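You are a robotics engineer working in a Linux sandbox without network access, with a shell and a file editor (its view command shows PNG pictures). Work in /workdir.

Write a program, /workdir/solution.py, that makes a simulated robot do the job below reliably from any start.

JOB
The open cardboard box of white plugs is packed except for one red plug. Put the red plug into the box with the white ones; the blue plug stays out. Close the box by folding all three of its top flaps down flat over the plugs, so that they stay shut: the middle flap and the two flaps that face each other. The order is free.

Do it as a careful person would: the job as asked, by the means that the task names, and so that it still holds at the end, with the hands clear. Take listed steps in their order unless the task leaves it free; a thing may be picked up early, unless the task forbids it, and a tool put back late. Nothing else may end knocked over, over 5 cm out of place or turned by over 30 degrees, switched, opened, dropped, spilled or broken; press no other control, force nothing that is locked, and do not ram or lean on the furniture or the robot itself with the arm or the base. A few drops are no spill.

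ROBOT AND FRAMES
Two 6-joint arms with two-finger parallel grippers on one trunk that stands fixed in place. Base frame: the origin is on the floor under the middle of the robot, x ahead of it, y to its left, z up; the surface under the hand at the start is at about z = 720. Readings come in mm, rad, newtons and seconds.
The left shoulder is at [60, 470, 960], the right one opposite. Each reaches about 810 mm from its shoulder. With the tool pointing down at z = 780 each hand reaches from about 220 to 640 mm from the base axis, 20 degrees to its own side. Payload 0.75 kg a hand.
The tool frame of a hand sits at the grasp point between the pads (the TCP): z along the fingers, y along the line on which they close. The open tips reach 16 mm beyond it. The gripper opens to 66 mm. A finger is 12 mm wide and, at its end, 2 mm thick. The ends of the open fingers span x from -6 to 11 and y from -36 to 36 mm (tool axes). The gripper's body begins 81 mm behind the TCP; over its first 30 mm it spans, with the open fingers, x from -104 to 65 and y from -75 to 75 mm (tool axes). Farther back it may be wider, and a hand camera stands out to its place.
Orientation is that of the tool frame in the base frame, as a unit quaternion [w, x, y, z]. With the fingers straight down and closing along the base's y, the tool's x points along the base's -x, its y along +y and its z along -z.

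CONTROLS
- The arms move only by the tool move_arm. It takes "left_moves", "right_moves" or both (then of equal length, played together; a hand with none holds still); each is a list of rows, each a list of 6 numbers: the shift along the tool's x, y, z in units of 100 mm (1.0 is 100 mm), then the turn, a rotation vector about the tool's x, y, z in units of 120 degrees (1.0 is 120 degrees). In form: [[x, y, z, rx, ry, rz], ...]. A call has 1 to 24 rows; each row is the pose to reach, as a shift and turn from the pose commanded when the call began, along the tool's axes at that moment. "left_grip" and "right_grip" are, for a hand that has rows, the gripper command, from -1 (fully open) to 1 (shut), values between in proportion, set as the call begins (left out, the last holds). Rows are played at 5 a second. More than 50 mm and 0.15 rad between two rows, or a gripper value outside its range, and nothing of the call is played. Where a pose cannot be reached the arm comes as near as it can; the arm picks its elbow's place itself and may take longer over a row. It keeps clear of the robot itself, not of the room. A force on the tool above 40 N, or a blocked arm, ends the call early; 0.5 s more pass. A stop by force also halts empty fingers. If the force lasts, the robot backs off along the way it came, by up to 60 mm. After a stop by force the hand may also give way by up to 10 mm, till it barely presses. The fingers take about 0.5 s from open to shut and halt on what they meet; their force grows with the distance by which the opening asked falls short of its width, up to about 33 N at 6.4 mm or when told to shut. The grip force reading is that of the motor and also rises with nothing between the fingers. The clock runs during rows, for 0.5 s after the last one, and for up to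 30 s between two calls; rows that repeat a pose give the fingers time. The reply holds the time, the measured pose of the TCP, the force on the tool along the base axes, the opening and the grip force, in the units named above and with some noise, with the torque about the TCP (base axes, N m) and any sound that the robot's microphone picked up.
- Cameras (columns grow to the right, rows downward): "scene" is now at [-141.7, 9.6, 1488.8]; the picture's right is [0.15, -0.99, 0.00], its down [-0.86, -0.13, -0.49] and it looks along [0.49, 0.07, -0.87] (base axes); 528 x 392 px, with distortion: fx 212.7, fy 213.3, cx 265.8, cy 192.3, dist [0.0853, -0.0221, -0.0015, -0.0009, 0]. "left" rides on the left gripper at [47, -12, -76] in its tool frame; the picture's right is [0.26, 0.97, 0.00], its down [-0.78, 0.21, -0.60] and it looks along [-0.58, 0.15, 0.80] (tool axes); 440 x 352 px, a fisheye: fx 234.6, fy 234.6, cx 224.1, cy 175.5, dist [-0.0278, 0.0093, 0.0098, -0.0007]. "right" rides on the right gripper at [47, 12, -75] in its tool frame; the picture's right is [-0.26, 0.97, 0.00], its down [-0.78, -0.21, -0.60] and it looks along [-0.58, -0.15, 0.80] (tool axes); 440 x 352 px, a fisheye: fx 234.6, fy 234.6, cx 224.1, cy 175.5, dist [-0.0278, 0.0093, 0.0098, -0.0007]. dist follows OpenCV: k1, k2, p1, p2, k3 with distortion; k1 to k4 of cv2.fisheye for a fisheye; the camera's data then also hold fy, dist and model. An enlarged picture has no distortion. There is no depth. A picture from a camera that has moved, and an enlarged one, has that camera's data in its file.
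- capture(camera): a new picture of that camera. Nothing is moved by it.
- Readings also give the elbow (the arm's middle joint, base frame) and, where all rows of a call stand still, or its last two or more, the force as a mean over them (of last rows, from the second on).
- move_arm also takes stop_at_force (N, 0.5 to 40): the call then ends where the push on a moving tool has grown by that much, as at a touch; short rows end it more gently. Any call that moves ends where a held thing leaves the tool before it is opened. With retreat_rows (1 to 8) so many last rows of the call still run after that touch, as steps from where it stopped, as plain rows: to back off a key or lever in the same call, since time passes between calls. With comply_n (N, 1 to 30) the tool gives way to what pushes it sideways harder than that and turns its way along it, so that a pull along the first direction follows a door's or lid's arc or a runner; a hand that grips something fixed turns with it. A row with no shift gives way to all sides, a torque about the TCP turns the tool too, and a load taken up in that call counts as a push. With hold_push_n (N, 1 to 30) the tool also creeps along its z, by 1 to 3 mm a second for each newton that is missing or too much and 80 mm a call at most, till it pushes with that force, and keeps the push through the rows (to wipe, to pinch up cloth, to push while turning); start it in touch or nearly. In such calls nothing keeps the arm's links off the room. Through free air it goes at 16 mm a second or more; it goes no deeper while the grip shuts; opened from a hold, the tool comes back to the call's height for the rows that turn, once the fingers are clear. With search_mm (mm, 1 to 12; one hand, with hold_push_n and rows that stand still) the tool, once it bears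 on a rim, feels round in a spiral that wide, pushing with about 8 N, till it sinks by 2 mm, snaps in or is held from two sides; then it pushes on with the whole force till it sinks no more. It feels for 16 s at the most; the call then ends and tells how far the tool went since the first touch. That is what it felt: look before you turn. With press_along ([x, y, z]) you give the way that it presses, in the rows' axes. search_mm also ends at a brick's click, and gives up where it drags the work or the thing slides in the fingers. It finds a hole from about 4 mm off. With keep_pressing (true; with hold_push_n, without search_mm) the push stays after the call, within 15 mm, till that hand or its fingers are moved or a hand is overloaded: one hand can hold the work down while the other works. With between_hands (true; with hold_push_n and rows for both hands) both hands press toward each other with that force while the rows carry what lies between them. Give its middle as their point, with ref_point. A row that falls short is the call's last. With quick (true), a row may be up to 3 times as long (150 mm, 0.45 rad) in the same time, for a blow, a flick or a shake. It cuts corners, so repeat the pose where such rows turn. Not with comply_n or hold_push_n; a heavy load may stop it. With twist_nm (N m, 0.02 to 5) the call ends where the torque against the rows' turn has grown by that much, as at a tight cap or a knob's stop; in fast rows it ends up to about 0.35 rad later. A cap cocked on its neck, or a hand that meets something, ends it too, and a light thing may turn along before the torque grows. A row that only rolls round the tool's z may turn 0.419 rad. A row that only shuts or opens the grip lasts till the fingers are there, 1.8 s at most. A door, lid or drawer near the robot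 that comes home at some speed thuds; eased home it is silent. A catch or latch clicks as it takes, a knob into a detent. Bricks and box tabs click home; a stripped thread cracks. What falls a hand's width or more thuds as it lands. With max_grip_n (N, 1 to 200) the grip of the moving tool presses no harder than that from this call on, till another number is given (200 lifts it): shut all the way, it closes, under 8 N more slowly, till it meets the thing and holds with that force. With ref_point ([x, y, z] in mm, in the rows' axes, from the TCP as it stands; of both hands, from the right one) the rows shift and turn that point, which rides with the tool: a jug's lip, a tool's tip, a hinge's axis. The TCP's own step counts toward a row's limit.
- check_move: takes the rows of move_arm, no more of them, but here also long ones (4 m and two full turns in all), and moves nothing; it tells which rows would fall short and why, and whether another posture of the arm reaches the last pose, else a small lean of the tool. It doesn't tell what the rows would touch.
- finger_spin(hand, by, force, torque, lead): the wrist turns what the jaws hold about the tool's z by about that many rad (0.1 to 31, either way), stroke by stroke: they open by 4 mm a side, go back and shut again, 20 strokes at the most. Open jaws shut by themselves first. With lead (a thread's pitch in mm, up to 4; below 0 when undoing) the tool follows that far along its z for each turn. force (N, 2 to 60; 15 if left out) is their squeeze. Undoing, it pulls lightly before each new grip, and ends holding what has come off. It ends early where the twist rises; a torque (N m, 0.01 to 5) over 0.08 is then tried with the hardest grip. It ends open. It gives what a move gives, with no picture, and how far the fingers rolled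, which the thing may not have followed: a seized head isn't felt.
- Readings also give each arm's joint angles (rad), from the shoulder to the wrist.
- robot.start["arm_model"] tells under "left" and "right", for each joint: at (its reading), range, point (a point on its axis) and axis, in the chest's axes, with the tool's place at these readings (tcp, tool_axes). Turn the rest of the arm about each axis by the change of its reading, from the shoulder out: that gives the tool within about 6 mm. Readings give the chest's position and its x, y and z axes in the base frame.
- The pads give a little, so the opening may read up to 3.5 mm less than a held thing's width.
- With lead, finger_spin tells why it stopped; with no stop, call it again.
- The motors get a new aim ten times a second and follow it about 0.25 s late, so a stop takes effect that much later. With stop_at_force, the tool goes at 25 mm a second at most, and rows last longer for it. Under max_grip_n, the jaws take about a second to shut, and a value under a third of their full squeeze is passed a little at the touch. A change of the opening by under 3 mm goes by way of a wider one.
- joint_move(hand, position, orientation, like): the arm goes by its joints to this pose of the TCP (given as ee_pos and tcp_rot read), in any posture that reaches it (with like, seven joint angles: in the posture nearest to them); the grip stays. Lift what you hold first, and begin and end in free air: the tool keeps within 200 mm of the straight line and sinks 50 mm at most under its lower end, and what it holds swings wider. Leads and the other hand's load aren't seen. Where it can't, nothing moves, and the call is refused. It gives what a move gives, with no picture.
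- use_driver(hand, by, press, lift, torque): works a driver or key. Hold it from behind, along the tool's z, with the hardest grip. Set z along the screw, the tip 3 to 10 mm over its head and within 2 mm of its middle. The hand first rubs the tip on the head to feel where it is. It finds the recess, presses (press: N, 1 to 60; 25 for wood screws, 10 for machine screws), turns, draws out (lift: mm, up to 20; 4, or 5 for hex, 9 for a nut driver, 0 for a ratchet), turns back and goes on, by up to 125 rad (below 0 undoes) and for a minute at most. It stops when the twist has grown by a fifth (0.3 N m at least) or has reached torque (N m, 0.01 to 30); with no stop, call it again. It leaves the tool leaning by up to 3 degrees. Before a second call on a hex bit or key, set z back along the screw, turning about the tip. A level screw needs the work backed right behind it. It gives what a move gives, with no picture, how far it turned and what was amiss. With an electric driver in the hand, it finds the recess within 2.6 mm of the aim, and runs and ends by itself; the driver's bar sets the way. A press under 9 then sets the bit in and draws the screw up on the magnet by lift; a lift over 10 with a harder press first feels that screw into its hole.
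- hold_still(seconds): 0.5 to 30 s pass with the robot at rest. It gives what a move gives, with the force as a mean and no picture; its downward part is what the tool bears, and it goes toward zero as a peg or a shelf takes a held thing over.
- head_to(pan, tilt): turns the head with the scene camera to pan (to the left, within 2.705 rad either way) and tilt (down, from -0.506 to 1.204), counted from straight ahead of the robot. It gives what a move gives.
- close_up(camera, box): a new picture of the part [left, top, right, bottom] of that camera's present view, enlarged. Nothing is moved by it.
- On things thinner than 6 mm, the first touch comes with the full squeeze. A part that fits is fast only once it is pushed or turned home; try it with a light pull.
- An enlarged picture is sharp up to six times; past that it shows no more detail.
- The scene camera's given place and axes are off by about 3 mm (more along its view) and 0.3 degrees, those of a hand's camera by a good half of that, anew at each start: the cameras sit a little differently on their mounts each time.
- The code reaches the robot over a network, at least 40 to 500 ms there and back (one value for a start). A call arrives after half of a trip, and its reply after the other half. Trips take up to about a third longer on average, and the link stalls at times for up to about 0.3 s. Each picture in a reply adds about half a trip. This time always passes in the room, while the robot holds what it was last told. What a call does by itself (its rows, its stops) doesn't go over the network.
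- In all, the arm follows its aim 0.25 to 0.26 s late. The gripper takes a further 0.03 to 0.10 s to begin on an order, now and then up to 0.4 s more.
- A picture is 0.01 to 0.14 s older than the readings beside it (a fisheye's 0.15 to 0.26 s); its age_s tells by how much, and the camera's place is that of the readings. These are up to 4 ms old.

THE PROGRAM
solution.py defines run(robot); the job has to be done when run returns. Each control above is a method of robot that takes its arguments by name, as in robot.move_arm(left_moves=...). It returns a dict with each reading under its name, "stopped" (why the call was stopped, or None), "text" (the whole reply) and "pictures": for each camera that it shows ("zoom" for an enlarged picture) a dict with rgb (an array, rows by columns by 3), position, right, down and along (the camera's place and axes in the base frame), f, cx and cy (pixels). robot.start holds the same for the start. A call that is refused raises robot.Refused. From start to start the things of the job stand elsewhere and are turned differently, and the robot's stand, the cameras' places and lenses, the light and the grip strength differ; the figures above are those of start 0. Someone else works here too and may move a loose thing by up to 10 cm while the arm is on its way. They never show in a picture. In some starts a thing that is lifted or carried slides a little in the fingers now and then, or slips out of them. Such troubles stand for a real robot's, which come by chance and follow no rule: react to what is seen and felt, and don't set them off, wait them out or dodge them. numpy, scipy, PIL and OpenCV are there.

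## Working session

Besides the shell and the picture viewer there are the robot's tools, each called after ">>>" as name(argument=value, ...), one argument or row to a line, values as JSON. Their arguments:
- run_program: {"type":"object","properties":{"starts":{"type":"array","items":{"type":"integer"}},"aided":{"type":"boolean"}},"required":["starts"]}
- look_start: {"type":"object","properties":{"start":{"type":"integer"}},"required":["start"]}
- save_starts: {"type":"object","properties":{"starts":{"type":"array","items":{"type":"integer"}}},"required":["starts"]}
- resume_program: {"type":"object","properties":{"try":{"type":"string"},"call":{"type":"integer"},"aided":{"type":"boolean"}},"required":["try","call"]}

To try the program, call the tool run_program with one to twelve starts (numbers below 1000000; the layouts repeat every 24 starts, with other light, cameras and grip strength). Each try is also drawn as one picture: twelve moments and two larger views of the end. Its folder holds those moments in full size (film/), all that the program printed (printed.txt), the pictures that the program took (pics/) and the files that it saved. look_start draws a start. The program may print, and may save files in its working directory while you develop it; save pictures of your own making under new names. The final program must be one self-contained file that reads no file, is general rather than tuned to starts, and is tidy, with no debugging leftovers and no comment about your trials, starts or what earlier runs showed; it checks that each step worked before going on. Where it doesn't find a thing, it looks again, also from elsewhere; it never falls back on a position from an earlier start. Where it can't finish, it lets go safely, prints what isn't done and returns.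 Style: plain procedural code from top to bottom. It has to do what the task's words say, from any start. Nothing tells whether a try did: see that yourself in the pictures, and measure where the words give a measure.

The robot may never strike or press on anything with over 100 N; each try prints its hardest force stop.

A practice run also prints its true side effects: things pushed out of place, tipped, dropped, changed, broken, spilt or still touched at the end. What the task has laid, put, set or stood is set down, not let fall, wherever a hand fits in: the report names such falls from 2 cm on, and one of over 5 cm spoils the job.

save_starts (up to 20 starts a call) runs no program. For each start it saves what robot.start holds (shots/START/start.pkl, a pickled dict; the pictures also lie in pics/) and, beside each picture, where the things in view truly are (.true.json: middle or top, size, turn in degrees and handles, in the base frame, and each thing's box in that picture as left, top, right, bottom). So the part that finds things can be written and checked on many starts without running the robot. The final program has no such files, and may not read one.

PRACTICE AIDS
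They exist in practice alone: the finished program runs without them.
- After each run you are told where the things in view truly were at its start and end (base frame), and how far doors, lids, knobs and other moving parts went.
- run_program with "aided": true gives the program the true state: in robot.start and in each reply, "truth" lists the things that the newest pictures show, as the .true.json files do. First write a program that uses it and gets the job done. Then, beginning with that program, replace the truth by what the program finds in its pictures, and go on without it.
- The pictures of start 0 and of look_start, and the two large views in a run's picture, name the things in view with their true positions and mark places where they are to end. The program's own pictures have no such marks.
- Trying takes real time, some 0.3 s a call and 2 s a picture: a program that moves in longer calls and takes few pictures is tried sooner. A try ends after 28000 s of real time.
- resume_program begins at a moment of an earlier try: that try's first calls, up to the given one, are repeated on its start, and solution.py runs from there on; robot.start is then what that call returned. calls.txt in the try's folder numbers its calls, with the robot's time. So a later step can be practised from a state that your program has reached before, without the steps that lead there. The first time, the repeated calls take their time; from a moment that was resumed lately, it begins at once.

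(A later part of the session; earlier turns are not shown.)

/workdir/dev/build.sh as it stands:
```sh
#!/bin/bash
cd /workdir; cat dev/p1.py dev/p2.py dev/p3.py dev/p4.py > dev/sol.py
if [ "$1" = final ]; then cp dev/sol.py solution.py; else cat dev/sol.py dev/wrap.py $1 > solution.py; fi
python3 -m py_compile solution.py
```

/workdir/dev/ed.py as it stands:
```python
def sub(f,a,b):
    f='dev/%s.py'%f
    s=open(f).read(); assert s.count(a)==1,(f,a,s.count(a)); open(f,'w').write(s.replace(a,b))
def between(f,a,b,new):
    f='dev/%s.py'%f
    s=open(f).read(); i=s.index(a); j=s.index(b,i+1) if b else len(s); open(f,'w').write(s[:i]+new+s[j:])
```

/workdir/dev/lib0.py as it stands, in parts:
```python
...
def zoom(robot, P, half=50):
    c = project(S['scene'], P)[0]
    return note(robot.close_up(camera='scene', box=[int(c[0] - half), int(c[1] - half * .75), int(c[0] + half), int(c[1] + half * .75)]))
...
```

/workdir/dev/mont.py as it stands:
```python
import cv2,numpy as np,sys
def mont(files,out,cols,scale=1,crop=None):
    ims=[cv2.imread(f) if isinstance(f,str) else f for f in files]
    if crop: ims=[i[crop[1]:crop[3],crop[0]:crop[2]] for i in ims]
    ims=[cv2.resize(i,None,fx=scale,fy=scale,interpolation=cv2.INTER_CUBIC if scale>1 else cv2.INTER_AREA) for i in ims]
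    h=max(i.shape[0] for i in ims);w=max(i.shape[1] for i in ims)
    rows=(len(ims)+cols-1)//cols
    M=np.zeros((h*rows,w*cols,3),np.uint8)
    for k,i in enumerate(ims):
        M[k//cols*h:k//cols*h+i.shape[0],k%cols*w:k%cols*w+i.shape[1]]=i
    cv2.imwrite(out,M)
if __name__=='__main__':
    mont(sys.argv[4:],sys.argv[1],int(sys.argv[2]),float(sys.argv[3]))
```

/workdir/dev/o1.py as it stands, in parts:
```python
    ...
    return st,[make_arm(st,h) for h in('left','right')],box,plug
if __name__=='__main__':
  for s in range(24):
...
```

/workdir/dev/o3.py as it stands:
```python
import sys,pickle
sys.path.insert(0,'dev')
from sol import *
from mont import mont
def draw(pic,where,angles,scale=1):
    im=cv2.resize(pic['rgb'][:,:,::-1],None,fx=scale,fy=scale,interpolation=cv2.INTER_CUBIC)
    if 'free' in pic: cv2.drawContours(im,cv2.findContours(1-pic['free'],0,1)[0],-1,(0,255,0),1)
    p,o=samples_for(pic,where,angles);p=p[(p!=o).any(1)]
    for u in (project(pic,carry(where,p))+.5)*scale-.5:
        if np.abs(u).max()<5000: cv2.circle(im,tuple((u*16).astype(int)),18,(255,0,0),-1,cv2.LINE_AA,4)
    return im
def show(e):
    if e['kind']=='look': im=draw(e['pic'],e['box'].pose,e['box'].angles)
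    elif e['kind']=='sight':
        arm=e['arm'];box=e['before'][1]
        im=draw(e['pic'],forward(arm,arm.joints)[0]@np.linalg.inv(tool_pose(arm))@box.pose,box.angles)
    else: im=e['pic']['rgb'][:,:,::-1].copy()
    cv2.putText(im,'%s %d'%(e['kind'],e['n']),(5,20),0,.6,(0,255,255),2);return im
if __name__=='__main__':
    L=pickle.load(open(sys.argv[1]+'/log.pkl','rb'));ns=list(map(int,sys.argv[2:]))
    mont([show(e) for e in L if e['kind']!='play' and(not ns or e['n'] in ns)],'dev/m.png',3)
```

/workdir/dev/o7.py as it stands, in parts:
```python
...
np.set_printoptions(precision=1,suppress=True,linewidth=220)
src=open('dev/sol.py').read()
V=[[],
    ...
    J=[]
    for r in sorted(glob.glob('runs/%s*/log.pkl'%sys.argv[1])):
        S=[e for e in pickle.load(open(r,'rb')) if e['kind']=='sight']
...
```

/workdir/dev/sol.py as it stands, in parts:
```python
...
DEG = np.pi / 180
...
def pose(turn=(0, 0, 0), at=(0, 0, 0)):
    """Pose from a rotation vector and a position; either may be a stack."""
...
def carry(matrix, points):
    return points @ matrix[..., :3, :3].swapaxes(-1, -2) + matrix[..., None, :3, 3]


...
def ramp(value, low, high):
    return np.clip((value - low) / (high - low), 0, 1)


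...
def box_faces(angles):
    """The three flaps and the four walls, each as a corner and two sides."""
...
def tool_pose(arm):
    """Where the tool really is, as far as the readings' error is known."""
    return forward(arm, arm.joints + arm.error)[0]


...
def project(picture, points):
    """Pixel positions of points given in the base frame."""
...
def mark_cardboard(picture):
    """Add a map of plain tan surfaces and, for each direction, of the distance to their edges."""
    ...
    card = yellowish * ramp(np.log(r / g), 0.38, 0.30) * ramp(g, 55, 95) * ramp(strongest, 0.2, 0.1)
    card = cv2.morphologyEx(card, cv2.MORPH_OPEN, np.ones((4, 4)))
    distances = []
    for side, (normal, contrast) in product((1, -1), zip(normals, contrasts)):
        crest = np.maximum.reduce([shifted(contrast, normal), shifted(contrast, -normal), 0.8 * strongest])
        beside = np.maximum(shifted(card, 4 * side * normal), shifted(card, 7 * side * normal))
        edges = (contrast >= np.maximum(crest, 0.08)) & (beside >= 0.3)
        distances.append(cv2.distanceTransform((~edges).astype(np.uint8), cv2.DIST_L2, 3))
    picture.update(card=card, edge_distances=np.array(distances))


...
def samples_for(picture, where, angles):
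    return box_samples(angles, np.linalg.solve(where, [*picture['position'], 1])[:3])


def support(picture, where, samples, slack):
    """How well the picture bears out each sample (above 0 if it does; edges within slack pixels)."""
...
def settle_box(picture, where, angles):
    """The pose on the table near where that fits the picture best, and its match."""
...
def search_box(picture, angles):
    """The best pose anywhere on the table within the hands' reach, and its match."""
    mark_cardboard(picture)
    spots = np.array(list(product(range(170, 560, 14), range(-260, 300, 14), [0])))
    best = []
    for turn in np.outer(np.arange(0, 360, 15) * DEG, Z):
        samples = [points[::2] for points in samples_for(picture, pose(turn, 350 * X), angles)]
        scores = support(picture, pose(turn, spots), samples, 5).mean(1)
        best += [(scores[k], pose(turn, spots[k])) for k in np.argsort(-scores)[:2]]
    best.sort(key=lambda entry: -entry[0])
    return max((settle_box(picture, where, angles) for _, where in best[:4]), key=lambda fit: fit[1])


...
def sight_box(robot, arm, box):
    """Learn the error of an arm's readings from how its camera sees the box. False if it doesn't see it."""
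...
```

View /workdir/dev/m.png

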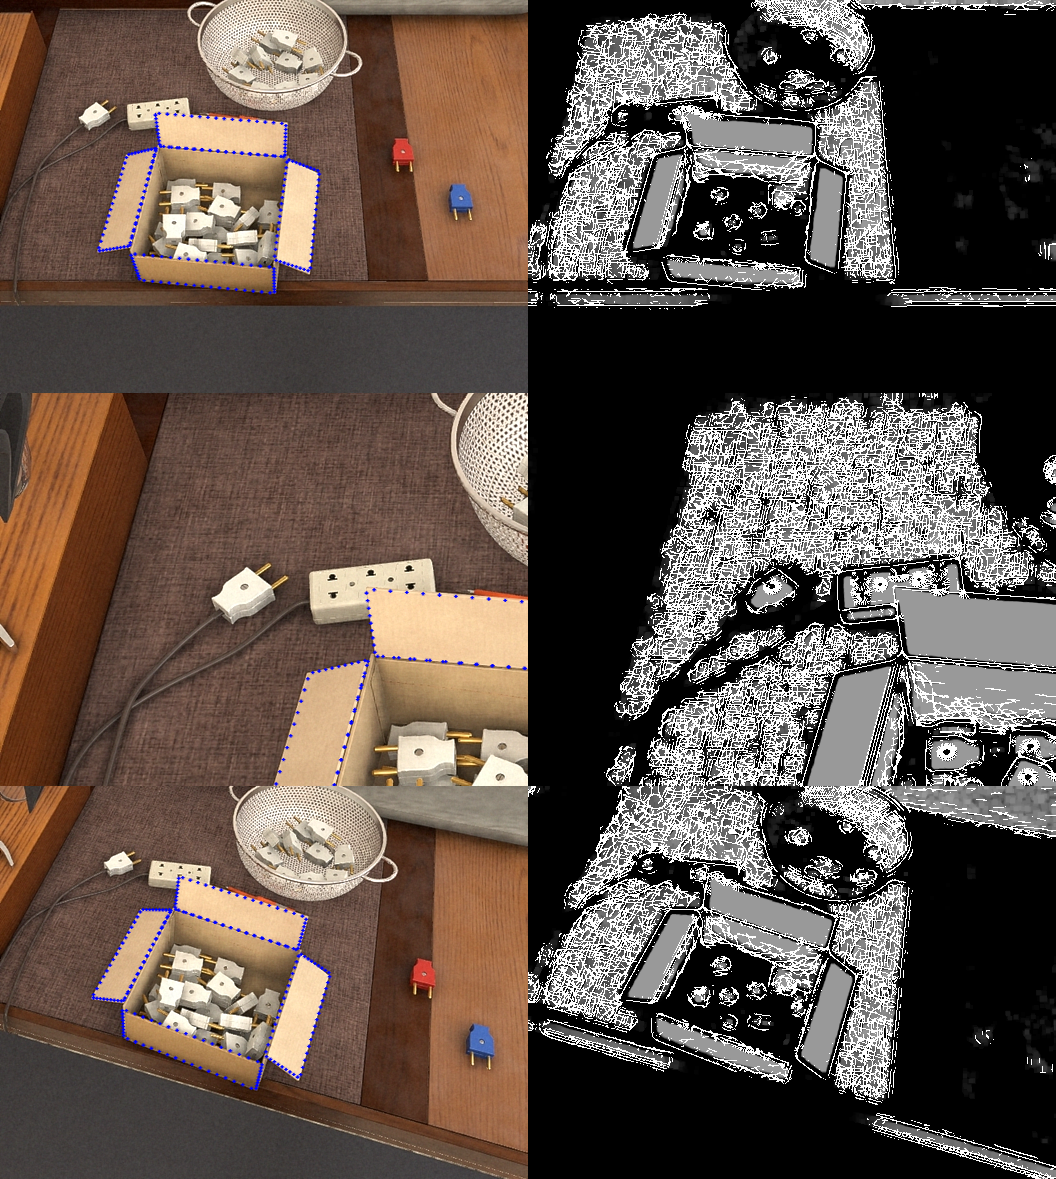

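```bash
cd /workdir && cat > dev/data.py <<'E'
import sys,glob,json,pickle,re
sys.path.insert(0,'dev')
import numpy as np,cv2
def load(f):
    p=json.load(open(f[:-3]+'json'));p={k:(np.array(v) if isinstance(v,list) else v) for k,v in p.items()};p['rgb']=cv2.imread(f)[:,:,::-1].copy();p['free']=np.ones(p['rgb'].shape[:2],np.uint8);return p
def layout(s):
    T=json.load(open(f'shots/{s%24}/pics/000_scene.true.json'));T=T['things'] if isinstance(T,dict) else T
    b=[t for t in T if t['name']=='cardboard box'][0];return b['centre'][0],b['centre'][1],b['yaw']+90
def firsts():
    seen={}
    for r in sorted(glob.glob('runs/0[1-9]*')):
        s=int(r.split('start')[1]);z=sorted(glob.glob(r+'/pics/*zoom.png'))
        if len(z)>1: seen[s]=z
    return seen
E
python3 - <<'E'
import sys; sys.path.insert(0,'dev')
from data import *
from sol import *
np.set_printoptions(precision=2,suppress=True,linewidth=200)
A=np.array([100,204,212])*DEG
for s,z in firsts().items():
    p=load(z[0]);x,y,a=layout(s);w,m=settle_box(p,pose(a*DEG*Z,(x,y,0)),A)
    rgb=p['rgb'].astype(np.float32);yy,xx=np.mgrid[-9:10,-9:10];C=[]
    for t in np.arange(12)*np.pi/12:
        c,n=np.cos(t),np.sin(t);ac,al=xx*c+yy*n,yy*c-xx*n;k=ac*np.exp(-ac**2/2.9-al**2/32);C.append(np.linalg.norm(cv2.filter2D(np.log(rgb+25),-1,2*k/np.abs(k).sum()),axis=2))
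    st=np.max(C,0);b=cv2.GaussianBlur(rgb,(0,0),1)+5
    def stat(P):
        u=np.rint(project(p,P)).astype(int);c=b[u[:,1],u[:,0]]
        return '%3.0f %.2f %.2f t%.3f'%(np.median(c[:,1]),np.median(np.log(c[:,0]/c[:,1])),np.median(np.log(c[:,1]/c[:,2])),np.median(st[u[:,1],u[:,0]]))
    F=box_faces(A);o=[stat(carry(w,np.array([F[i][0]+F[i][1]*u+F[i][2]*v for u in np.linspace(.2,.8,8) for v in (.4,.5,.6)]))) for i in range(3)]
    print('%5d %.2f'%(s,m),'p98 %3.0f'%np.percentile(b[...,1],98),' | '.join(o),'| mat',stat(np.array([(x+dx,y+dy,720) for dx in range(230,300,8) for dy in range(110,160,8)])))
E
```

```text
   18 0.64 p98 212 214 0.11 0.16 t0.015 | 151 0.15 0.21 t0.013 | 208 0.11 0.16 t0.019 | mat  70 0.22 0.09 t0.107
    2 0.59 p98 186 145 0.21 0.26 t0.015 | 136 0.20 0.26 t0.017 | 188 0.16 0.19 t0.008 | mat  63 0.29 0.12 t0.098
    7 0.49 p98 254 230 0.12 0.23 t0.012 | 176 0.18 0.27 t0.013 | 260 0.00 0.11 t0.007 | mat  93 0.24 0.14 t0.117
   17 0.56 p98 211 146 0.12 0.17 t0.020 | 125 0.13 0.18 t0.023 | 219 0.07 0.10 t0.012 | mat  68 0.18 0.03 t0.076
   19 0.68 p98 200 185 0.17 0.23 t0.016 | 163 0.18 0.25 t0.015 | 197 0.14 0.18 t0.012 | mat  75 0.26 0.11 t0.100
   50 0.56 p98 246 169 0.10 0.19 t0.019 | 147 0.11 0.21 t0.022 | 251 -0.03 0.05 t0.007 | mat  81 0.17 0.05 t0.117
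   52 0.73 p98 237 204 0.11 0.18 t0.017 | 176 0.12 0.19 t0.018 | 247 0.04 0.11 t0.012 | mat  85 0.19 0.07 t0.085
   53 0.60 p98 227 178 0.20 0.26 t0.015 | 163 0.20 0.27 t0.017 | 227 0.10 0.17 t0.011 | mat  81 0.28 0.13 t0.087
   55 0.57 p98 217 195 0.13 0.19 t0.014 | 159 0.17 0.21 t0.017 | 221 0.06 0.12 t0.009 | mat  82 0.23 0.08 t0.111
   57 0.56 p98 214 172 0.18 0.24 t0.020 | 162 0.17 0.24 t0.025 | 215 0.14 0.18 t0.016 | mat  83 0.23 0.10 t0.151
   58 0.55 p98 229 192 0.15 0.22 t0.018 | 142 0.17 0.26 t0.017 | 239 0.06 0.14 t0.011 | mat  76 0.24 0.12 t0.110
   60 0.53 p98 193 180 0.17 0.24 t0.015 | 133 0.20 0.28 t0.013 | 199 0.15 0.21 t0.014 | mat  61 0.29 0.15 t0.102
   61 0.69 p98 256 203 0.12 0.19 t0.016 | 178 0.13 0.21 t0.015 | 259 0.00 0.11 t0.009 | mat  90 0.19 0.07 t0.077
   63 0.55 p98 204 201 0.13 0.21 t0.016 | 145 0.15 0.25 t0.017 | 208 0.12 0.20 t0.016 | mat  65 0.23 0.14 t0.186
   65 0.64 p98 204 162 0.19 0.22 t0.010 | 153 0.19 0.22 t0.015 | 204 0.15 0.15 t0.010 | mat  75 0.26 0.08 t0.076
   66 0.63 p98 192 188 0.17 0.24 t0.018 | 153 0.22 0.30 t0.018 | 187 0.16 0.22 t0.025 | mat  67 0.28 0.17 t0.106
   69 0.56 p98 226 186 0.13 0.22 t0.016 | 136 0.16 0.26 t0.017 | 233 0.10 0.18 t0.011 | mat  78 0.22 0.12 t0.073
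10011 0.70 p98 195 170 0.15 0.21 t0.017 | 154 0.15 0.22 t0.015 | 194 0.11 0.16 t0.013 | mat  69 0.23 0.09 t0.104
 1009 0.59 p98 197 175 0.18 0.22 t0.016 | 146 0.20 0.27 t0.016 | 198 0.15 0.19 t0.012 | mat  67 0.27 0.13 t0.084
11235 0.60 p98 226 213 0.17 0.25 t0.019 | 187 0.19 0.26 t0.019 | 223 0.14 0.21 t0.017 | mat  85 0.27 0.15 t0.118
12468 0.58 p98 211 197 0.15 0.20 t0.018 | 189 0.16 0.21 t0.016 | 201 0.12 0.17 t0.013 | mat  80 0.24 0.11 t0.114
 2026 0.56 p98 212 188 0.12 0.17 t0.014 | 145 0.18 0.20 t0.013 | 217 0.00 0.05 t0.005 | mat  80 0.24 0.07 t0.097
 3013 0.67 p98 255 210 0.15 0.24 t0.019 | 177 0.19 0.26 t0.019 | 257 0.01 0.10 t0.009 | mat  93 0.25 0.12 t0.087
 4441 0.70 p98 212 210 0.08 0.19 t0.017 | 187 0.11 0.21 t0.014 | 188 0.08 0.16 t0.012 | mat  81 0.20 0.10 t0.083
 5150 0.67 p98 205 189 0.15 0.20 t0.017 | 171 0.16 0.22 t0.018 | 205 0.12 0.15 t0.013 | mat  76 0.23 0.08 t0.081
 6007 0.55 p98 237 208 0.14 0.20 t0.015 | 156 0.17 0.25 t0.016 | 247 0.05 0.16 t0.008 | mat  87 0.22 0.11 t0.102
 7777 0.69 p98 199 176 0.17 0.26 t0.013 | 142 0.19 0.30 t0.015 | 201 0.12 0.22 t0.013 | mat  67 0.27 0.16 t0.091
 8123 0.56 p98 259 234 0.10 0.19 t0.013 | 189 0.15 0.21 t0.018 | 259 0.00 0.00 t0.004 | mat  97 0.22 0.08 t0.100
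 9034 0.61 p98 208 183 0.22 0.25 t0.019 | 166 0.22 0.26 t0.022 | 207 0.18 0.20 t0.013 | mat  80 0.29 0.13 t0.107
```

```bash
cd /workdir && cat > dev/b1.py <<'E'
import sys,types; sys.path.insert(0,'dev')
from data import *
from multiprocessing import Pool
from itertools import product
src=open('dev/sol.py').read()
V=eval(open('dev/variants.txt').read())
mods=[]
for v in V:
    s=src
    for a,b in v:
        assert a in s,a
        s=s.replace(a,b)
    m=types.ModuleType('m');exec(s,m.__dict__);mods.append(m)
def aug(p,k,seed):
    g=np.random.default_rng(seed);rgb=p['rgb'].astype(float)
    if k==1: rgb=rgb*1.2*np.array([1.04,1,.95])
    if k==2: rgb=cv2.GaussianBlur(rgb*.7*np.array([.97,1,1.05]),(0,0),.8)+g.normal(0,3,rgb.shape)
    return {**p,'rgb':rgb.clip(0,255).astype(np.uint8)}
def one(job):
    s,f,k=job;out=[]
    for m in mods:
        p=aug(load(f),k,s);x,y,a=layout(s);m.mark_cardboard(p)
        spots=np.array(list(product(range(170,560,14),range(-260,300,14),[0])));good=bad=-9
        for t in np.arange(0,360,15):
            turn=t*m.DEG*m.Z
            samples=[q[::2] for q in m.samples_for(p,m.pose(turn,350*m.X),m.ROUGHLY_OPEN)]
            sc=m.support(p,m.pose(turn,spots),samples,5).mean(1)
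            d=np.hypot(spots[:,0]-x,spots[:,1]-y);da=abs((t-a+180)%360-180)
            near=(d<25)&(da<12);far=(d>50)|(da>25)
            if near.any(): good=max(good,sc[near].max())
            bad=max(bad,sc[far].max())
        w,mt=m.settle_box(p,m.pose(a*m.DEG*m.Z,(x,y,0)),m.ROUGHLY_OPEN)
        out.append((good-bad,good,mt))
    return s,k,out
if __name__=='__main__':
    J=[(s,z[0],k) for s,z in firsts().items() for k in eval(sys.argv[1])]
    with Pool(2) as P: R=P.map(one,J)
    A=np.array([r[2] for r in R]);np.set_printoptions(precision=3,suppress=True,linewidth=200)
    for i in range(len(V)):
        o=np.argsort(A[:,i,0])
        print(i,'gap pct',np.percentile(A[:,i,0],[0,5,20,50]),'match',np.percentile(A[:,i,2],[0,5,50]),'worst',[(R[j][0],R[j][1],round(A[j,i,0],2).item()) for j in o[:5]])
E
cat > dev/variants.txt <<'E'
[[],
 [("ramp(g, 55, 95) * ramp(strongest, 0.2, 0.1)","ramp(g / np.percentile(g, 98), 0.3, 0.5) * ramp(strongest, 0.2, 0.1)")],
 [("ramp(g, 55, 95) * ramp(strongest, 0.2, 0.1)","ramp(g, 55, 95) * ramp(strongest, 0.2, 0.1) * ramp(cv2.erode(strongest, np.ones((5, 5))), 0.05, 0.03)")],
 [("ramp(g, 55, 95) * ramp(strongest, 0.2, 0.1)","ramp(g / np.percentile(g, 98), 0.3, 0.5) * ramp(strongest, 0.2, 0.1) * ramp(cv2.erode(strongest, np.ones((5, 5))), 0.05, 0.03)")],
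 [("ramp(g, 55, 95) * ramp(strongest, 0.2, 0.1)","ramp(g / np.percentile(g, 98), 0.3, 0.5) * ramp(strongest, 0.12, 0.06)")],
]
E
export OMP_NUM_THREADS=1 OPENBLAS_NUM_THREADS=1; time python3 dev/b1.py "(0,1,2)"
```

```text
0 gap pct [-0.163 -0.076  0.023  0.119] match [0.302 0.382 0.537] worst [(2, 1, -0.16), (8123, 1, -0.15), (7, 1, -0.11), (55, 1, -0.09), (69, 1, -0.08)]
1 gap pct [-0.146 -0.003  0.102  0.165] match [0.306 0.384 0.529] worst [(2, 1, -0.15), (8123, 1, -0.13), (69, 1, -0.08), (50, 2, -0.02), (50, 1, -0.0)]
2 gap pct [-0.089  0.017  0.089  0.154] match [0.264 0.328 0.448] worst [(8123, 1, -0.09), (2, 1, -0.08), (50, 2, -0.05), (8123, 2, -0.0), (11235, 1, 0.02)]
3 gap pct [-0.091  0.017  0.103  0.166] match [0.263 0.328 0.448] worst [(8123, 1, -0.09), (50, 2, -0.08), (2, 1, -0.08), (8123, 2, -0.01), (11235, 1, 0.02)]
4 gap pct [-0.083  0.046  0.114  0.173] match [0.246 0.296 0.413] worst [(2, 1, -0.08), (50, 2, -0.07), (8123, 1, -0.03), (8123, 2, -0.0), (17, 2, 0.03)]
real	5m12.800s
user	10m10.890s
sys	0m4.740s
```

```bash
cd /workdir && cat > dev/b2.py <<'E'
import sys; sys.path.insert(0,'dev')
from b1 import *
from o3 import draw
from mont import mont
m=mods[int(sys.argv[1])];F=firsts();ims=[]
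for s,k in eval(sys.argv[2]):
    p=aug(load(F[s][0]),k,s);w,mt=m.search_box(p,m.ROUGHLY_OPEN);print(s,k,mt)
    ims+=[draw(p,w,m.ROUGHLY_OPEN),cv2.cvtColor((255*np.maximum(.6*p['card'],p['edge_distances'].min(0)<.5)).astype(np.uint8),cv2.COLOR_GRAY2BGR)]
mont(ims,'dev/m.png',2)
E
python3 dev/b2.py 1 "[(2,1),(8123,1),(50,2)]"
```

```text
2 1 0.2707709969118978
8123 1 0.30153390913165645
50 2 0.30358000468331275
```

View /workdir/dev/m.png

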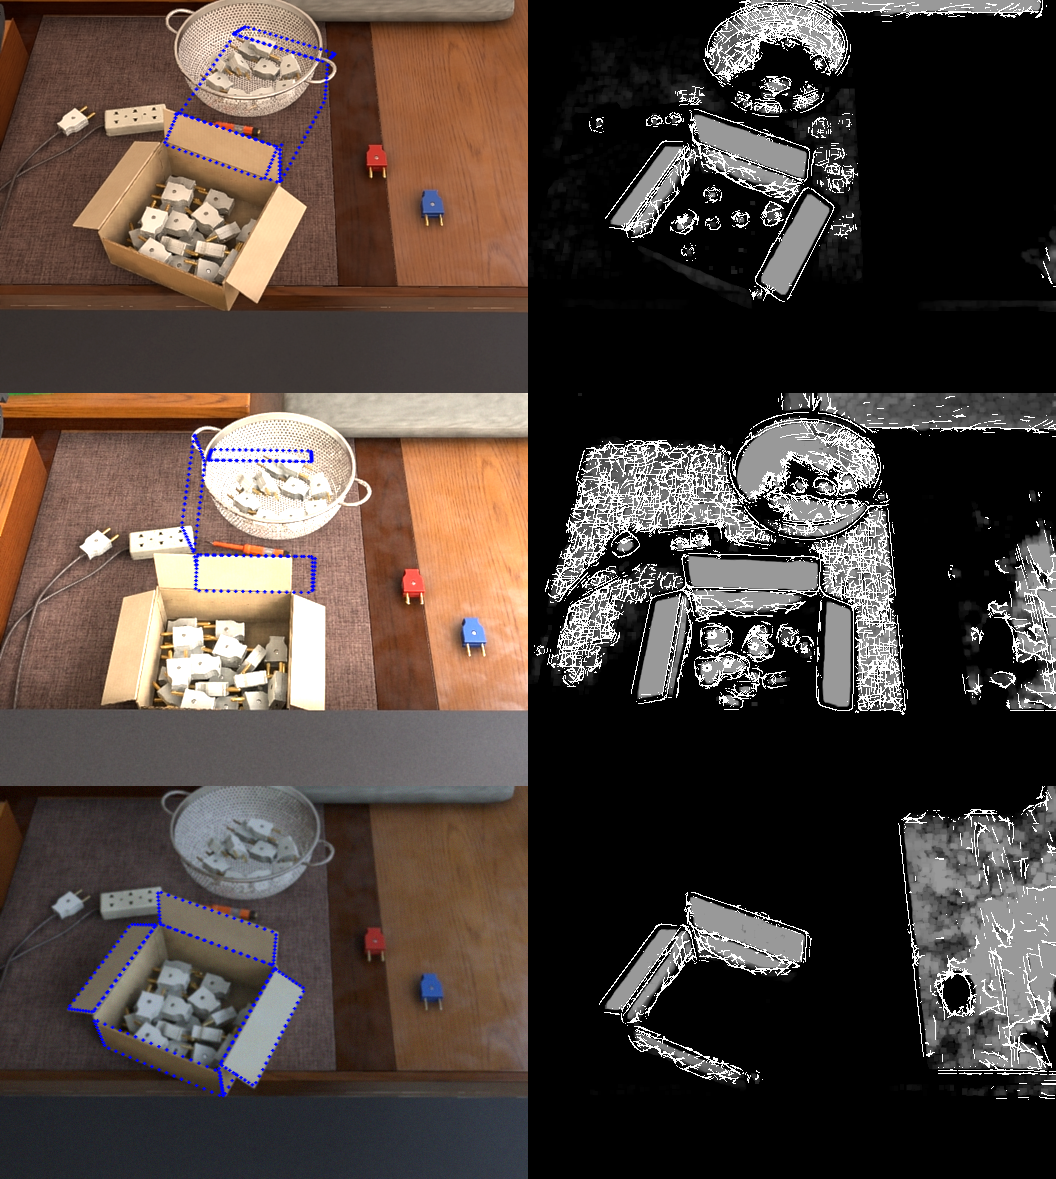

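```bash
cd /workdir && cat > dev/variants.txt <<'E'
[
 [("contrast >= np.maximum(crest, 0.08)","contrast >= np.maximum(crest, least)"),("    distances = []\n","    distances = []\n    least = np.maximum(0.08, 2.2 / 255 * cv2.medianBlur((255 * strongest).clip(0, 255).astype(np.uint8), 17))\n")],
 [("contrast >= np.maximum(crest, 0.08)","contrast >= np.maximum(crest, least)"),("    distances = []\n","    distances = []\n    least = np.maximum(0.08, 2.2 / 255 * cv2.medianBlur((255 * strongest).clip(0, 255).astype(np.uint8), 17))\n"),("ramp(g, 55, 95)","ramp(g / np.percentile(g, 98), 0.27, 0.47)")],
 [("contrast >= np.maximum(crest, 0.08)","contrast >= np.maximum(crest, least)"),("    distances = []\n","    distances = []\n    least = np.maximum(0.08, 3 / 255 * cv2.medianBlur((255 * strongest).clip(0, 255).astype(np.uint8), 17))\n"),("ramp(g, 55, 95)","ramp(g / np.percentile(g, 98), 0.27, 0.47)"),("0.06, 0.12","0.03, 0.09")],
]
E
sed -i 's/samples,5).mean(1)/samples,5).mean(1);sc=(sc+.25)*len(samples[0])**.5\/10/' dev/b1.py
export OMP_NUM_THREADS=1 OPENBLAS_NUM_THREADS=1; time python3 dev/b1.py "(0,1,2)"
```

```text
0 gap pct [0.065 0.137 0.192 0.247] match [0.3   0.383 0.538] worst [(8123, 2, 0.06), (50, 2, 0.07), (17, 2, 0.1), (2, 1, 0.13), (2, 0, 0.14)]
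1 gap pct [0.063 0.152 0.187 0.252] match [0.309 0.385 0.531] worst [(8123, 2, 0.06), (50, 2, 0.08), (2, 1, 0.12), (52, 2, 0.14), (2, 0, 0.15)]
2 gap pct [0.027 0.133 0.184 0.25 ] match [0.31  0.397 0.53 ] worst [(50, 2, 0.03), (8123, 2, 0.05), (2, 1, 0.12), (2, 2, 0.13), (11235, 1, 0.13)]<string>:427: RuntimeWarning: overflow encountered in square
<string>:427: RuntimeWarning: overflow encountered in square
<string>:427: RuntimeWarning: overflow encountered in square
<string>:427: RuntimeWarning: overflow encountered in square
<string>:427: RuntimeWarning: overflow encountered in square
<string>:427: RuntimeWarning: overflow encountered in square

real	3m10.757s
user	6m11.285s
sys	0m2.973s
```

```bash
cd /workdir && cp dev/sol.py dev/sol_old.py && python3 - <<'E'
import sys; sys.path.insert(0,'dev')
from ed import *
sub('p3',"ramp(g, 55, 95) * ramp(strongest, 0.2, 0.1)\n","ramp(strongest, 0.2, 0.1)\n    card *= ramp(g / np.percentile(g, 98), 0.27, 0.47)\n")
sub('p3',"    distances = []\n","    texture = cv2.medianBlur((255 * strongest).clip(0, 255).astype(np.uint8), 17) / 255\n    least = np.maximum(2.2 * texture, 0.08)\n    distances = []\n")
sub('p3',"np.maximum(crest, 0.08)","np.maximum(crest, least)")
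sub('p3',"edge_distances=np.array(distances))","edge_distances=np.minimum(distances, 200))")
sub('p3',"scores = support(picture, pose(turn, spots), samples, 5).mean(1)","scores = (support(picture, pose(turn, spots), samples, 5).mean(1) + 0.25) * np.sqrt(len(samples[0]))")
E
dev/build.sh; cat > dev/b3.py <<'E'
import sys,glob,pickle,copy,types
sys.path.insert(0,'dev')
import numpy as np
from multiprocessing import Pool
def mod(f,v=()):
    s=open(f).read()
    for a,b in v:
        assert a in s,a
        s=s.replace(a,b)
    m=types.ModuleType('m');exec(s,m.__dict__)
    def fb(*a,f0=m.fit_box,**k):
        o=f0(*a,**k);M.append(o[2]);return o
    m.fit_box=fb;return m
M=[]
mods=[mod('dev/sol_old.py')]+[mod('dev/sol.py',v) for v in eval(open('dev/variants.txt').read())]
class R:
    def __init__(s,p): s.p=p
    def capture(s,camera): return {'pictures':{camera:s.p}}
def one(job):
    r,k,e=job;out=[]
    for m in mods:
        arm,box=copy.deepcopy(e['before']);t0=m.tool_pose(arm);M.clear();ok=m.sight_box(R(e['pic']),arm,box)
        out.append([max(M),min(M),*(m.tool_pose(arm)-t0)[:3,3]])
    return out
if __name__=='__main__':
    J=[]
    for r in sorted(glob.glob('runs/%s*/log.pkl'%sys.argv[1])):
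        S=[e for e in pickle.load(open(r,'rb')) if e['kind']=='sight']
        J+=[(r,k,e) for k,e in enumerate(S[:int(sys.argv[2])])]
    with Pool(2) as p: A=np.array(p.map(one,J))
    np.set_printoptions(precision=2,suppress=True,linewidth=200)
    for i in range(len(mods)): print(i,'match',np.percentile(A[:,i,0],[0,5,10,25,50]),'unstable',(A[:,i,0]-A[:,i,1]>.04).sum(),'of',len(A))
    for j,a in zip(J,A):
        if np.ptp(a[:,0])>.05 or np.ptp(a[:,2:],axis=0).max()>3: print(j[0][9:-8],j[2]['n'],j[1],' | '.join('%.2f %.2f %s'%(x[0],x[1],np.rint(x[2:]).astype(int)) for x in a))
E
echo "[[]]" > dev/variants.txt; export OMP_NUM_THREADS=1 OPENBLAS_NUM_THREADS=1; time python3 dev/b3.py "01[23]" 5; python3 dev/o3.py runs/013_start2026 $(grep SIGHT runs/013_start2026/trace.txt | head -3 | sed 's/^\[\([0-9]*\) .*/\1/')
```

```text
0 match [0.13 0.32 0.41 0.49 0.54] unstable 7 of 115
1 match [0.05 0.32 0.44 0.49 0.54] unstable 11 of 115
start52 9 0 0.61 0.61 [-7  8 -8] | 0.63 0.61 [-5  4 -3]
start58 9 0 0.52 0.52 [10 -6  1] | 0.57 0.52 [ 6 -2 -1]
start58 49 3 0.55 0.55 [ -6 -11   3] | 0.55 0.55 [-5 -9 -1]
start60 47 4 0.24 0.08 [0 0 0] | 0.05 0.05 [0 0 0]
start63 25 1 0.33 0.33 [0 0 0] | 0.46 0.33 [-5 -1 -3]
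start63 65 3 0.34 0.34 [0 0 0] | 0.46 0.33 [-1  0  2]
start66 50 4 0.13 0.13 [0 0 0] | 0.22 0.14 [0 0 0]
start10011 24 1 0.49 0.49 [ -4 -13 -10] | 0.72 0.49 [ -1 -12 -13]
start12468 54 4 0.15 0.15 [0 0 0] | 0.23 0.13 [0 0 0]
start4441 46 4 0.49 0.49 [-3 -1  0] | 0.46 0.45 [1 1 1]
start7777 46 4 0.23 0.22 [0 0 0] | 0.12 0.05 [0 0 0]
real	2m55.715s
user	5m37.036s
sys	0m2.495s
```

View /workdir/dev/m.png

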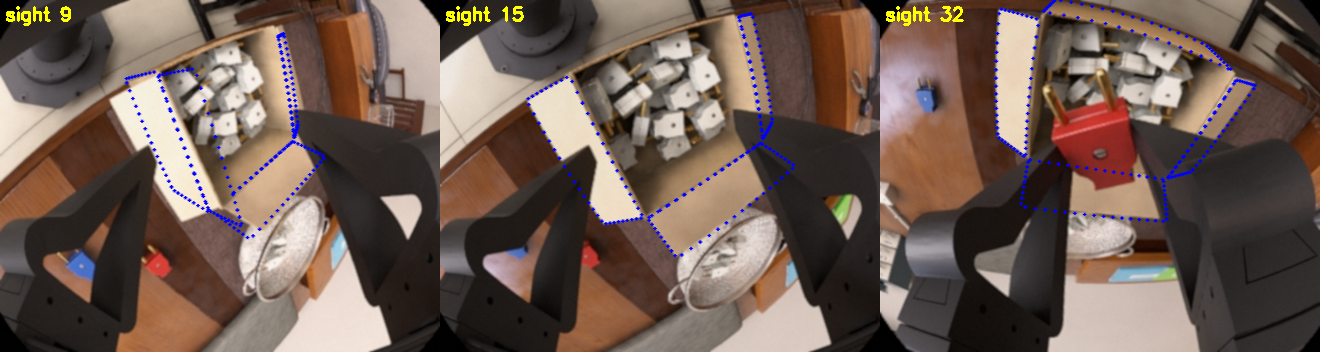

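```bash
cd /workdir && ls && ls dev && wc -l dev/p*.py dev/wrap.py && cat dev/build.sh && cat dev/p1.py
```

```text
__pycache__
dev
pics
runs
shots
solution.py
start0
b1.py
b2.py
b3.py
build.sh
camerr.py
col.py
data.py
e1.py
e2.py
e3.py
ed.py
fr.npy
fric.py
geo.py
herr.pkl
lib0.py
m.png
mont.py
o1.py
o2.py
o3.py
o4.py
o5.py
o6.py
o7.py
o8.py
ortho.py
p1.py
p2.py
p3.py
p4.py
pile.py
sol.py
sol_old.py
sum.py
summ.py
t1.py
t2.py
t3.py
variants.txt
vis.py
wrap.py
  112 dev/p1.py
  166 dev/p2.py
  332 dev/p3.py
  201 dev/p4.py
   21 dev/pile.py
   65 dev/wrap.py
  897 total
#!/bin/bash
cd /workdir; cat dev/p1.py dev/p2.py dev/p3.py dev/p4.py > dev/sol.py
if [ "$1" = final ]; then cp dev/sol.py solution.py; else cat dev/sol.py dev/wrap.py $1 > solution.py; fi
python3 -m py_compile solution.py
"""Put the red plug into the cardboard box, then fold the box's three flaps shut.

The head camera finds the box, its flaps and the plug. The joint readings are a few degrees
off, so before a hand touches anything its own camera sights the box to learn those errors.
Lengths are in mm and angles in rad; a pose is a 4 x 4 matrix in the base frame.
"""
from itertools import product
from types import SimpleNamespace

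import cv2
import numpy as np
from scipy.spatial.transform import Rotation

X, Y, Z = np.eye(3)
DEG = np.pi / 180
TABLE = 720.0

# The box's frame has its origin on the floor under the box's middle, x toward the middle flap.
# A flap's angle is 0 when it is shut, 90 degrees when upright and 180 when it points outward.
HALF_DEPTH, HALF_WIDTH, RIM, FRONT_RIM = 78.0, 86.0, 799.0, 787.0
FLAPS = [  # the middle flap is hinged lowest, so it has to go down first
    SimpleNamespace(name='middle', heading=0.0, reach=79.0, height=798.0, length=55.0, half=82.5),
    SimpleNamespace(name='left', heading=90 * DEG, reach=86.0, height=799.0, length=47.0, half=74.5),
    SimpleNamespace(name='right', heading=-90 * DEG, reach=86.0, height=799.0, length=47.0, half=74.5),
]
ROUGHLY_OPEN = np.array([100, 205, 205]) * DEG
FLAT = 8 * DEG
CLEAR_HEIGHT = 915.0  # a hand this high passes over an upright flap

# The plug's body: its outline round the place where it is gripped, pins toward -x.
PLUG_WIDTH, PLUG_HEIGHT = 29.0, 15.0
PLUG_OUTLINE = [(x, side * y) for side in (1, -1)
                for x, y in [(-14, 14.3), (8, 14.3), (15, 9.5), (23, 9.5)][::side]]

# The hand, in its tool frame: where the fingers end, the corners of a finger, and as blocks
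# the fingers' rail, the spine across it, the camera and the wrist.
OPENING, GRIP_OPENING = 66.0, 56.0
FINGERTIP = np.array([2.5, 0, 16])
FINGER = np.array([*product((-8, 13), (-2, 5), [18]), *product((-30, 33), (-2, 42), [-50])])
HAND_BLOCKS = np.array([[(-42, -77, -125), (42, 77, -79)], [(-104, -35, -150), (65, 35, -81)],
                        [(40, -25, -90), (65, 25, -62)], [(-70, -55, -220), (50, 55, -150)]])
DECK_EDGE, DECK_TOP = 165.0, 895.0  # the robot's own deck

# The joints: how far each trails its aim through friction, and how far off its reading may be.
PLAY = np.array([3, 21, 7, 6, 5, 6]) / 1000
READING_ERROR = np.array([2, 2, 2.5, 4.5, 2.5, 2.5]) * DEG
LEAST_FRICTION = 4.5  # N, as it shows in the force reading of a sinking hand
REAL_JOINTS = [0, 1, 3, 4, 5, 6]

EDGE_DIRECTIONS = 12
GOOD_MATCH = 0.34
ATTEMPTS = 5


# ---------------------------------------------------------------- geometry

def pose(turn=(0, 0, 0), at=(0, 0, 0)):
    """Pose from a rotation vector and a position; either may be a stack."""
    turn, at = np.broadcast_arrays(turn, at)
    matrix = np.tile(np.eye(4), turn.shape[:-1] + (1, 1))
    matrix[..., :3, :3] = Rotation.from_rotvec(np.array(turn, float)).as_matrix()
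    matrix[..., :3, 3] = at
    return matrix


def turn_of(matrix):
    return Rotation.from_matrix(matrix[..., :3, :3]).as_rotvec()


def carry(matrix, points):
    return points @ matrix[..., :3, :3].swapaxes(-1, -2) + matrix[..., None, :3, 3]


def raised(matrix, height):
    return pose(at=height * Z) @ matrix


def aloft(matrix):
    return raised(matrix, max(CLEAR_HEIGHT - matrix[2, 3], 0))


def unit(vector):
    return vector / np.linalg.norm(vector)


def ramp(value, low, high):
    return np.clip((value - low) / (high - low), 0, 1)


def hinge_pose(flap):
    """The middle of a flap's hinge in the box's frame, x pointing out of the box."""
    return pose(flap.heading * Z) @ pose(at=(flap.reach, 0, flap.height))


def flap_direction(angle):
    """From the hinge to the free edge, in the hinge's frame."""
    return np.sin(angle) * Z - np.cos(angle) * X


def box_faces(angles):
    """The three flaps and the four walls, each as a corner and two sides."""
    faces = []
    for flap, angle in zip(FLAPS, angles):
        corners = np.array([-flap.half * Y, flap.half * Y, flap.length * flap_direction(angle) - flap.half * Y])
        corner, beside, above = carry(hinge_pose(flap), corners)
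        faces.append([corner, beside - corner, above - corner])
    a, b = HALF_DEPTH, HALF_WIDTH
    walls = [((-a, -b, TABLE), 2 * b * Y, FRONT_RIM), ((a, -b, TABLE), 2 * b * Y, RIM),
             ((-a, b, TABLE), 2 * a * X, RIM), ((-a, -b, TABLE), 2 * a * X, RIM)]
    return np.array(faces + [[corner, foot, (top - TABLE) * Z] for corner, foot, top in walls])
```

```bash
cd /workdir && cat dev/p2.py
```

```text
# ---------------------------------------------------------------- the arms

def make_arm(start, side):
    model = start['arm_model'][side]
    zero, axes, points, ranges = (np.array(model[key])[REAL_JOINTS] for key in ('at', 'axis', 'point', 'range'))
    chest, tool = np.eye(4), pose(at=model['tcp'])
    chest[:3] = np.column_stack([*start['chest axes'], start['chest position']])
    tool[:3, :3] = np.transpose(model['tool_axes'])
    ranges[2, 0], ranges[4, 0] = 0.4, 0.1  # keep off the stretched elbow and the straight wrist
    return SimpleNamespace(side=side, sign=1 if side == 'left' else -1, chest=chest, tool=tool, zero=zero,
                           axes=axes, points=points, ranges=ranges, joints=zero, aim=zero, lead=np.zeros(6),
                           gap=OPENING, push=0.0, error=np.zeros(6), doubt=np.diag(READING_ERROR ** 2))


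def forward(arm, joints):
    """The tool's pose and the Jacobian at these joint angles, which may be a stack."""
    link, lines = arm.chest, []
    for axis, point, angle in zip(arm.axes, arm.points, (joints - arm.zero).T):
        link = link @ pose(np.multiply.outer(angle, axis), point) @ pose(at=-point)
        lines.append((link[..., :3, :3] @ axis, link[..., :3, :3] @ point + link[..., :3, 3]))
    tool = link @ arm.tool
    columns = [np.concatenate([np.cross(axis, tool[..., :3, 3] - point), axis], -1) for axis, point in lines]
    return tool, np.stack(columns, -1)


def tool_pose(arm):
    """Where the tool really is, as far as the readings' error is known."""
    return forward(arm, arm.joints + arm.error)[0]


def inverse(arm, goals):
    """Joint readings for a stack of poses, and how far (rad) each lies inside the joints' ranges."""
    joints = np.tile(arm.zero * (1, 1, 1, 0, 1, 1), (len(goals), 1))
    for _ in range(25):
        tool, jacobian = forward(arm, joints + arm.error)
        miss = np.hstack([goals[:, :3, 3] - tool[:, :3, 3], turn_of(goals @ np.linalg.inv(tool))])
        step = np.linalg.solve(jacobian, miss[..., None])[..., 0]
        joints[:, :5] = np.clip(joints + step.clip(-0.3, 0.3), *arm.ranges.T)[:, :5]
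        joints[:, 5] = (joints[:, 5] + step[:, 5] + np.pi) % (2 * np.pi) - np.pi
    room = np.minimum(joints - arm.ranges[:, 0], arm.ranges[:, 1] - joints).min(1)
    return joints, room - np.abs(miss * (0.01, 0.01, 0.01, 1, 1, 1)).max(1)


def subdivide(arm, joints, stride):
    """A path of joint angles in steps of at most stride mm and 0.12 rad at the tool."""
    path = [joints[0]]
    for first, last in zip(joints, joints[1:]):
        tools = forward(arm, np.linspace(first, last, 9))[0]
        steps = np.linalg.inv(tools[:-1]) @ tools[1:]
        longest = max(np.linalg.norm(steps[:, :3, 3], axis=1).max() / stride,
                      np.linalg.norm(turn_of(steps), axis=1).max() / 0.12)
        path += list(np.linspace(first, last, int(8 * longest) + 2)[1:])


def route(arm, goals, stride):
    """Joint aims that take the tool through these poses, each ahead by its friction. None if out of reach."""
    joints, room = inverse(arm, np.array(goals))
    if room.min() < -0.1:
        return None
    path = subdivide(arm, np.vstack([arm.joints, joints]), stride)
    leads = [arm.lead]
    for step in np.diff(path, axis=0):
        leads.append(np.clip(leads[-1] + 8 * step, -PLAY, PLAY))
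    arm.aim, arm.lead = arm.joints + arm.lead, leads[-1]
    return subdivide(arm, path + leads, 47)[1:]


def play(robot, arm, aims, **options):
    """Send joint aims as rows of move_arm and let the arm settle. False if it was stopped."""
    for part in np.array_split(np.vstack([aims, aims[-1]]), len(aims) // 24 + 1):
        steps = np.linalg.inv(forward(arm, arm.aim)[0]) @ forward(arm, part)[0]
        rows = np.hstack([steps[:, :3, 3] / 100, turn_of(steps) / (120 * DEG)])
        reply = robot.move_arm(**{arm.side + '_moves': rows.tolist()}, **options)
        arm.joints = np.array(reply[arm.side + '_joint angles'])[REAL_JOINTS]
        arm.gap, arm.push = reply[arm.side + '_finger_gap'], reply[arm.side + '_contact_force'][2]
        arm.aim = part[-1]
        if reply['stopped']:
            arm.aim, arm.lead = arm.joints, np.zeros(6)
            return False
    return True


def move(robot, arm, goals, stride=40):
    aims = route(arm, goals, stride)
    return aims is not None and play(robot, arm, aims)


def arrive(robot, arm, goals, stride=40, within=4):
    """Move through free air, and correct what the soft joints leave undone at the end."""
    for _ in range(3):
        if not move(robot, arm, goals, stride):
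            return False
        goals = goals[-1:]
        if np.linalg.norm((tool_pose(arm) - goals[0])[:3, 3]) < within:
            break
    return True


def touch_down(robot, arm, approach, lowest, force):
    """Come down through the approach poses, then in small steps toward lowest till the hand bears on something.

    The upward force that is read on the way down is the joints' friction; a touch adds force (N) to it.
    """
    if not move(robot, arm, approach, 9):
        return False
    friction = max(arm.push, LEAST_FRICTION)
    aims = route(arm, [lowest], 3)
    for aim in [] if aims is None else aims:
        before = arm.aim
        if not play(robot, arm, aim[None]):
            return False
        if arm.push > friction + force:
            return play(robot, arm, before[None])
    return False


def set_opening(robot, arm, width):
    play(robot, arm, np.array([arm.aim] * 2), **{arm.side + '_grip': 1 - 2 * width / OPENING})


def park(robot, arm):
    """Rise clear of the box, and wait high up at the side, out of the head camera's view of the table."""
    here = tool_pose(arm)
    if here[2, 3] < CLEAR_HEIGHT - 20:
        for height in np.arange(CLEAR_HEIGHT - here[2, 3], 0, -15):
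            if move(robot, arm, [raised(here, height)], 25):
                break
    move(robot, arm, [pose(np.pi * Y, (330, 315 * arm.sign, 1040))])


def viewpoint(box, tool):
    """A tool pose with the same attitude, high up, from which the hand's camera has the box in view."""
    camera, sight_line = tool[:3, :3] @ (47, 0, -75), tool[:3, :3] @ (-0.36, 0, 0.93)
    place = box.pose[:3, 3] + FRONT_RIM * Z - camera
    place += sight_line * (CLEAR_HEIGHT - place[2]) / min(sight_line[2], -0.3)
    return pose(turn_of(tool), (max(place[0], DECK_EDGE + 85), place[1], CLEAR_HEIGHT))


def cardboard_around(box, tools):
    """Points all over the box, in the frame of each of these tool poses."""
    points = [corner + a * u + b * v for corner, a, b in box_faces(box.angles)
              for u in np.linspace(0, 1, 12) for v in (0.2, 0.6, 1)]
    return carry(np.linalg.inv(tools) @ box.pose, np.array(points))


def merits(arm, box, plans):
    """For each plan (a stack of poses): 1 if it is reached with ease and the hand's body stays clear, else less.

    A nearly straight elbow is avoided, because it makes the joints' friction read as a large force.
    """
    goals = np.reshape(plans, (-1, 4, 4))
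    cardboard = cardboard_around(box, goals)
    joints, room = inverse(arm, goals)
    margins = [room / 0.2, (joints[:, 2] - 0.2) / 0.8]
    for low, high in HAND_BLOCKS:
        corners = carry(goals, np.array(list(product(*zip(low, high)))))
        margins += [(corners[..., 2].min(1) - TABLE - 15) / 12,
                    np.maximum(corners[..., 0] - DECK_EDGE, corners[..., 2] - DECK_TOP).min(1) / 12,
                    np.maximum(low - cardboard, cardboard - high).max(2).min(1) / 12]
    return np.min(margins, axis=0).reshape(len(plans), -1).min(1).clip(None, 1)


def whim(count, attempt):
    """Random costs that grow with the attempts, so that a plan which has failed is not simply repeated."""
    return 0.1 * attempt * np.random.default_rng(attempt).random(count)
```

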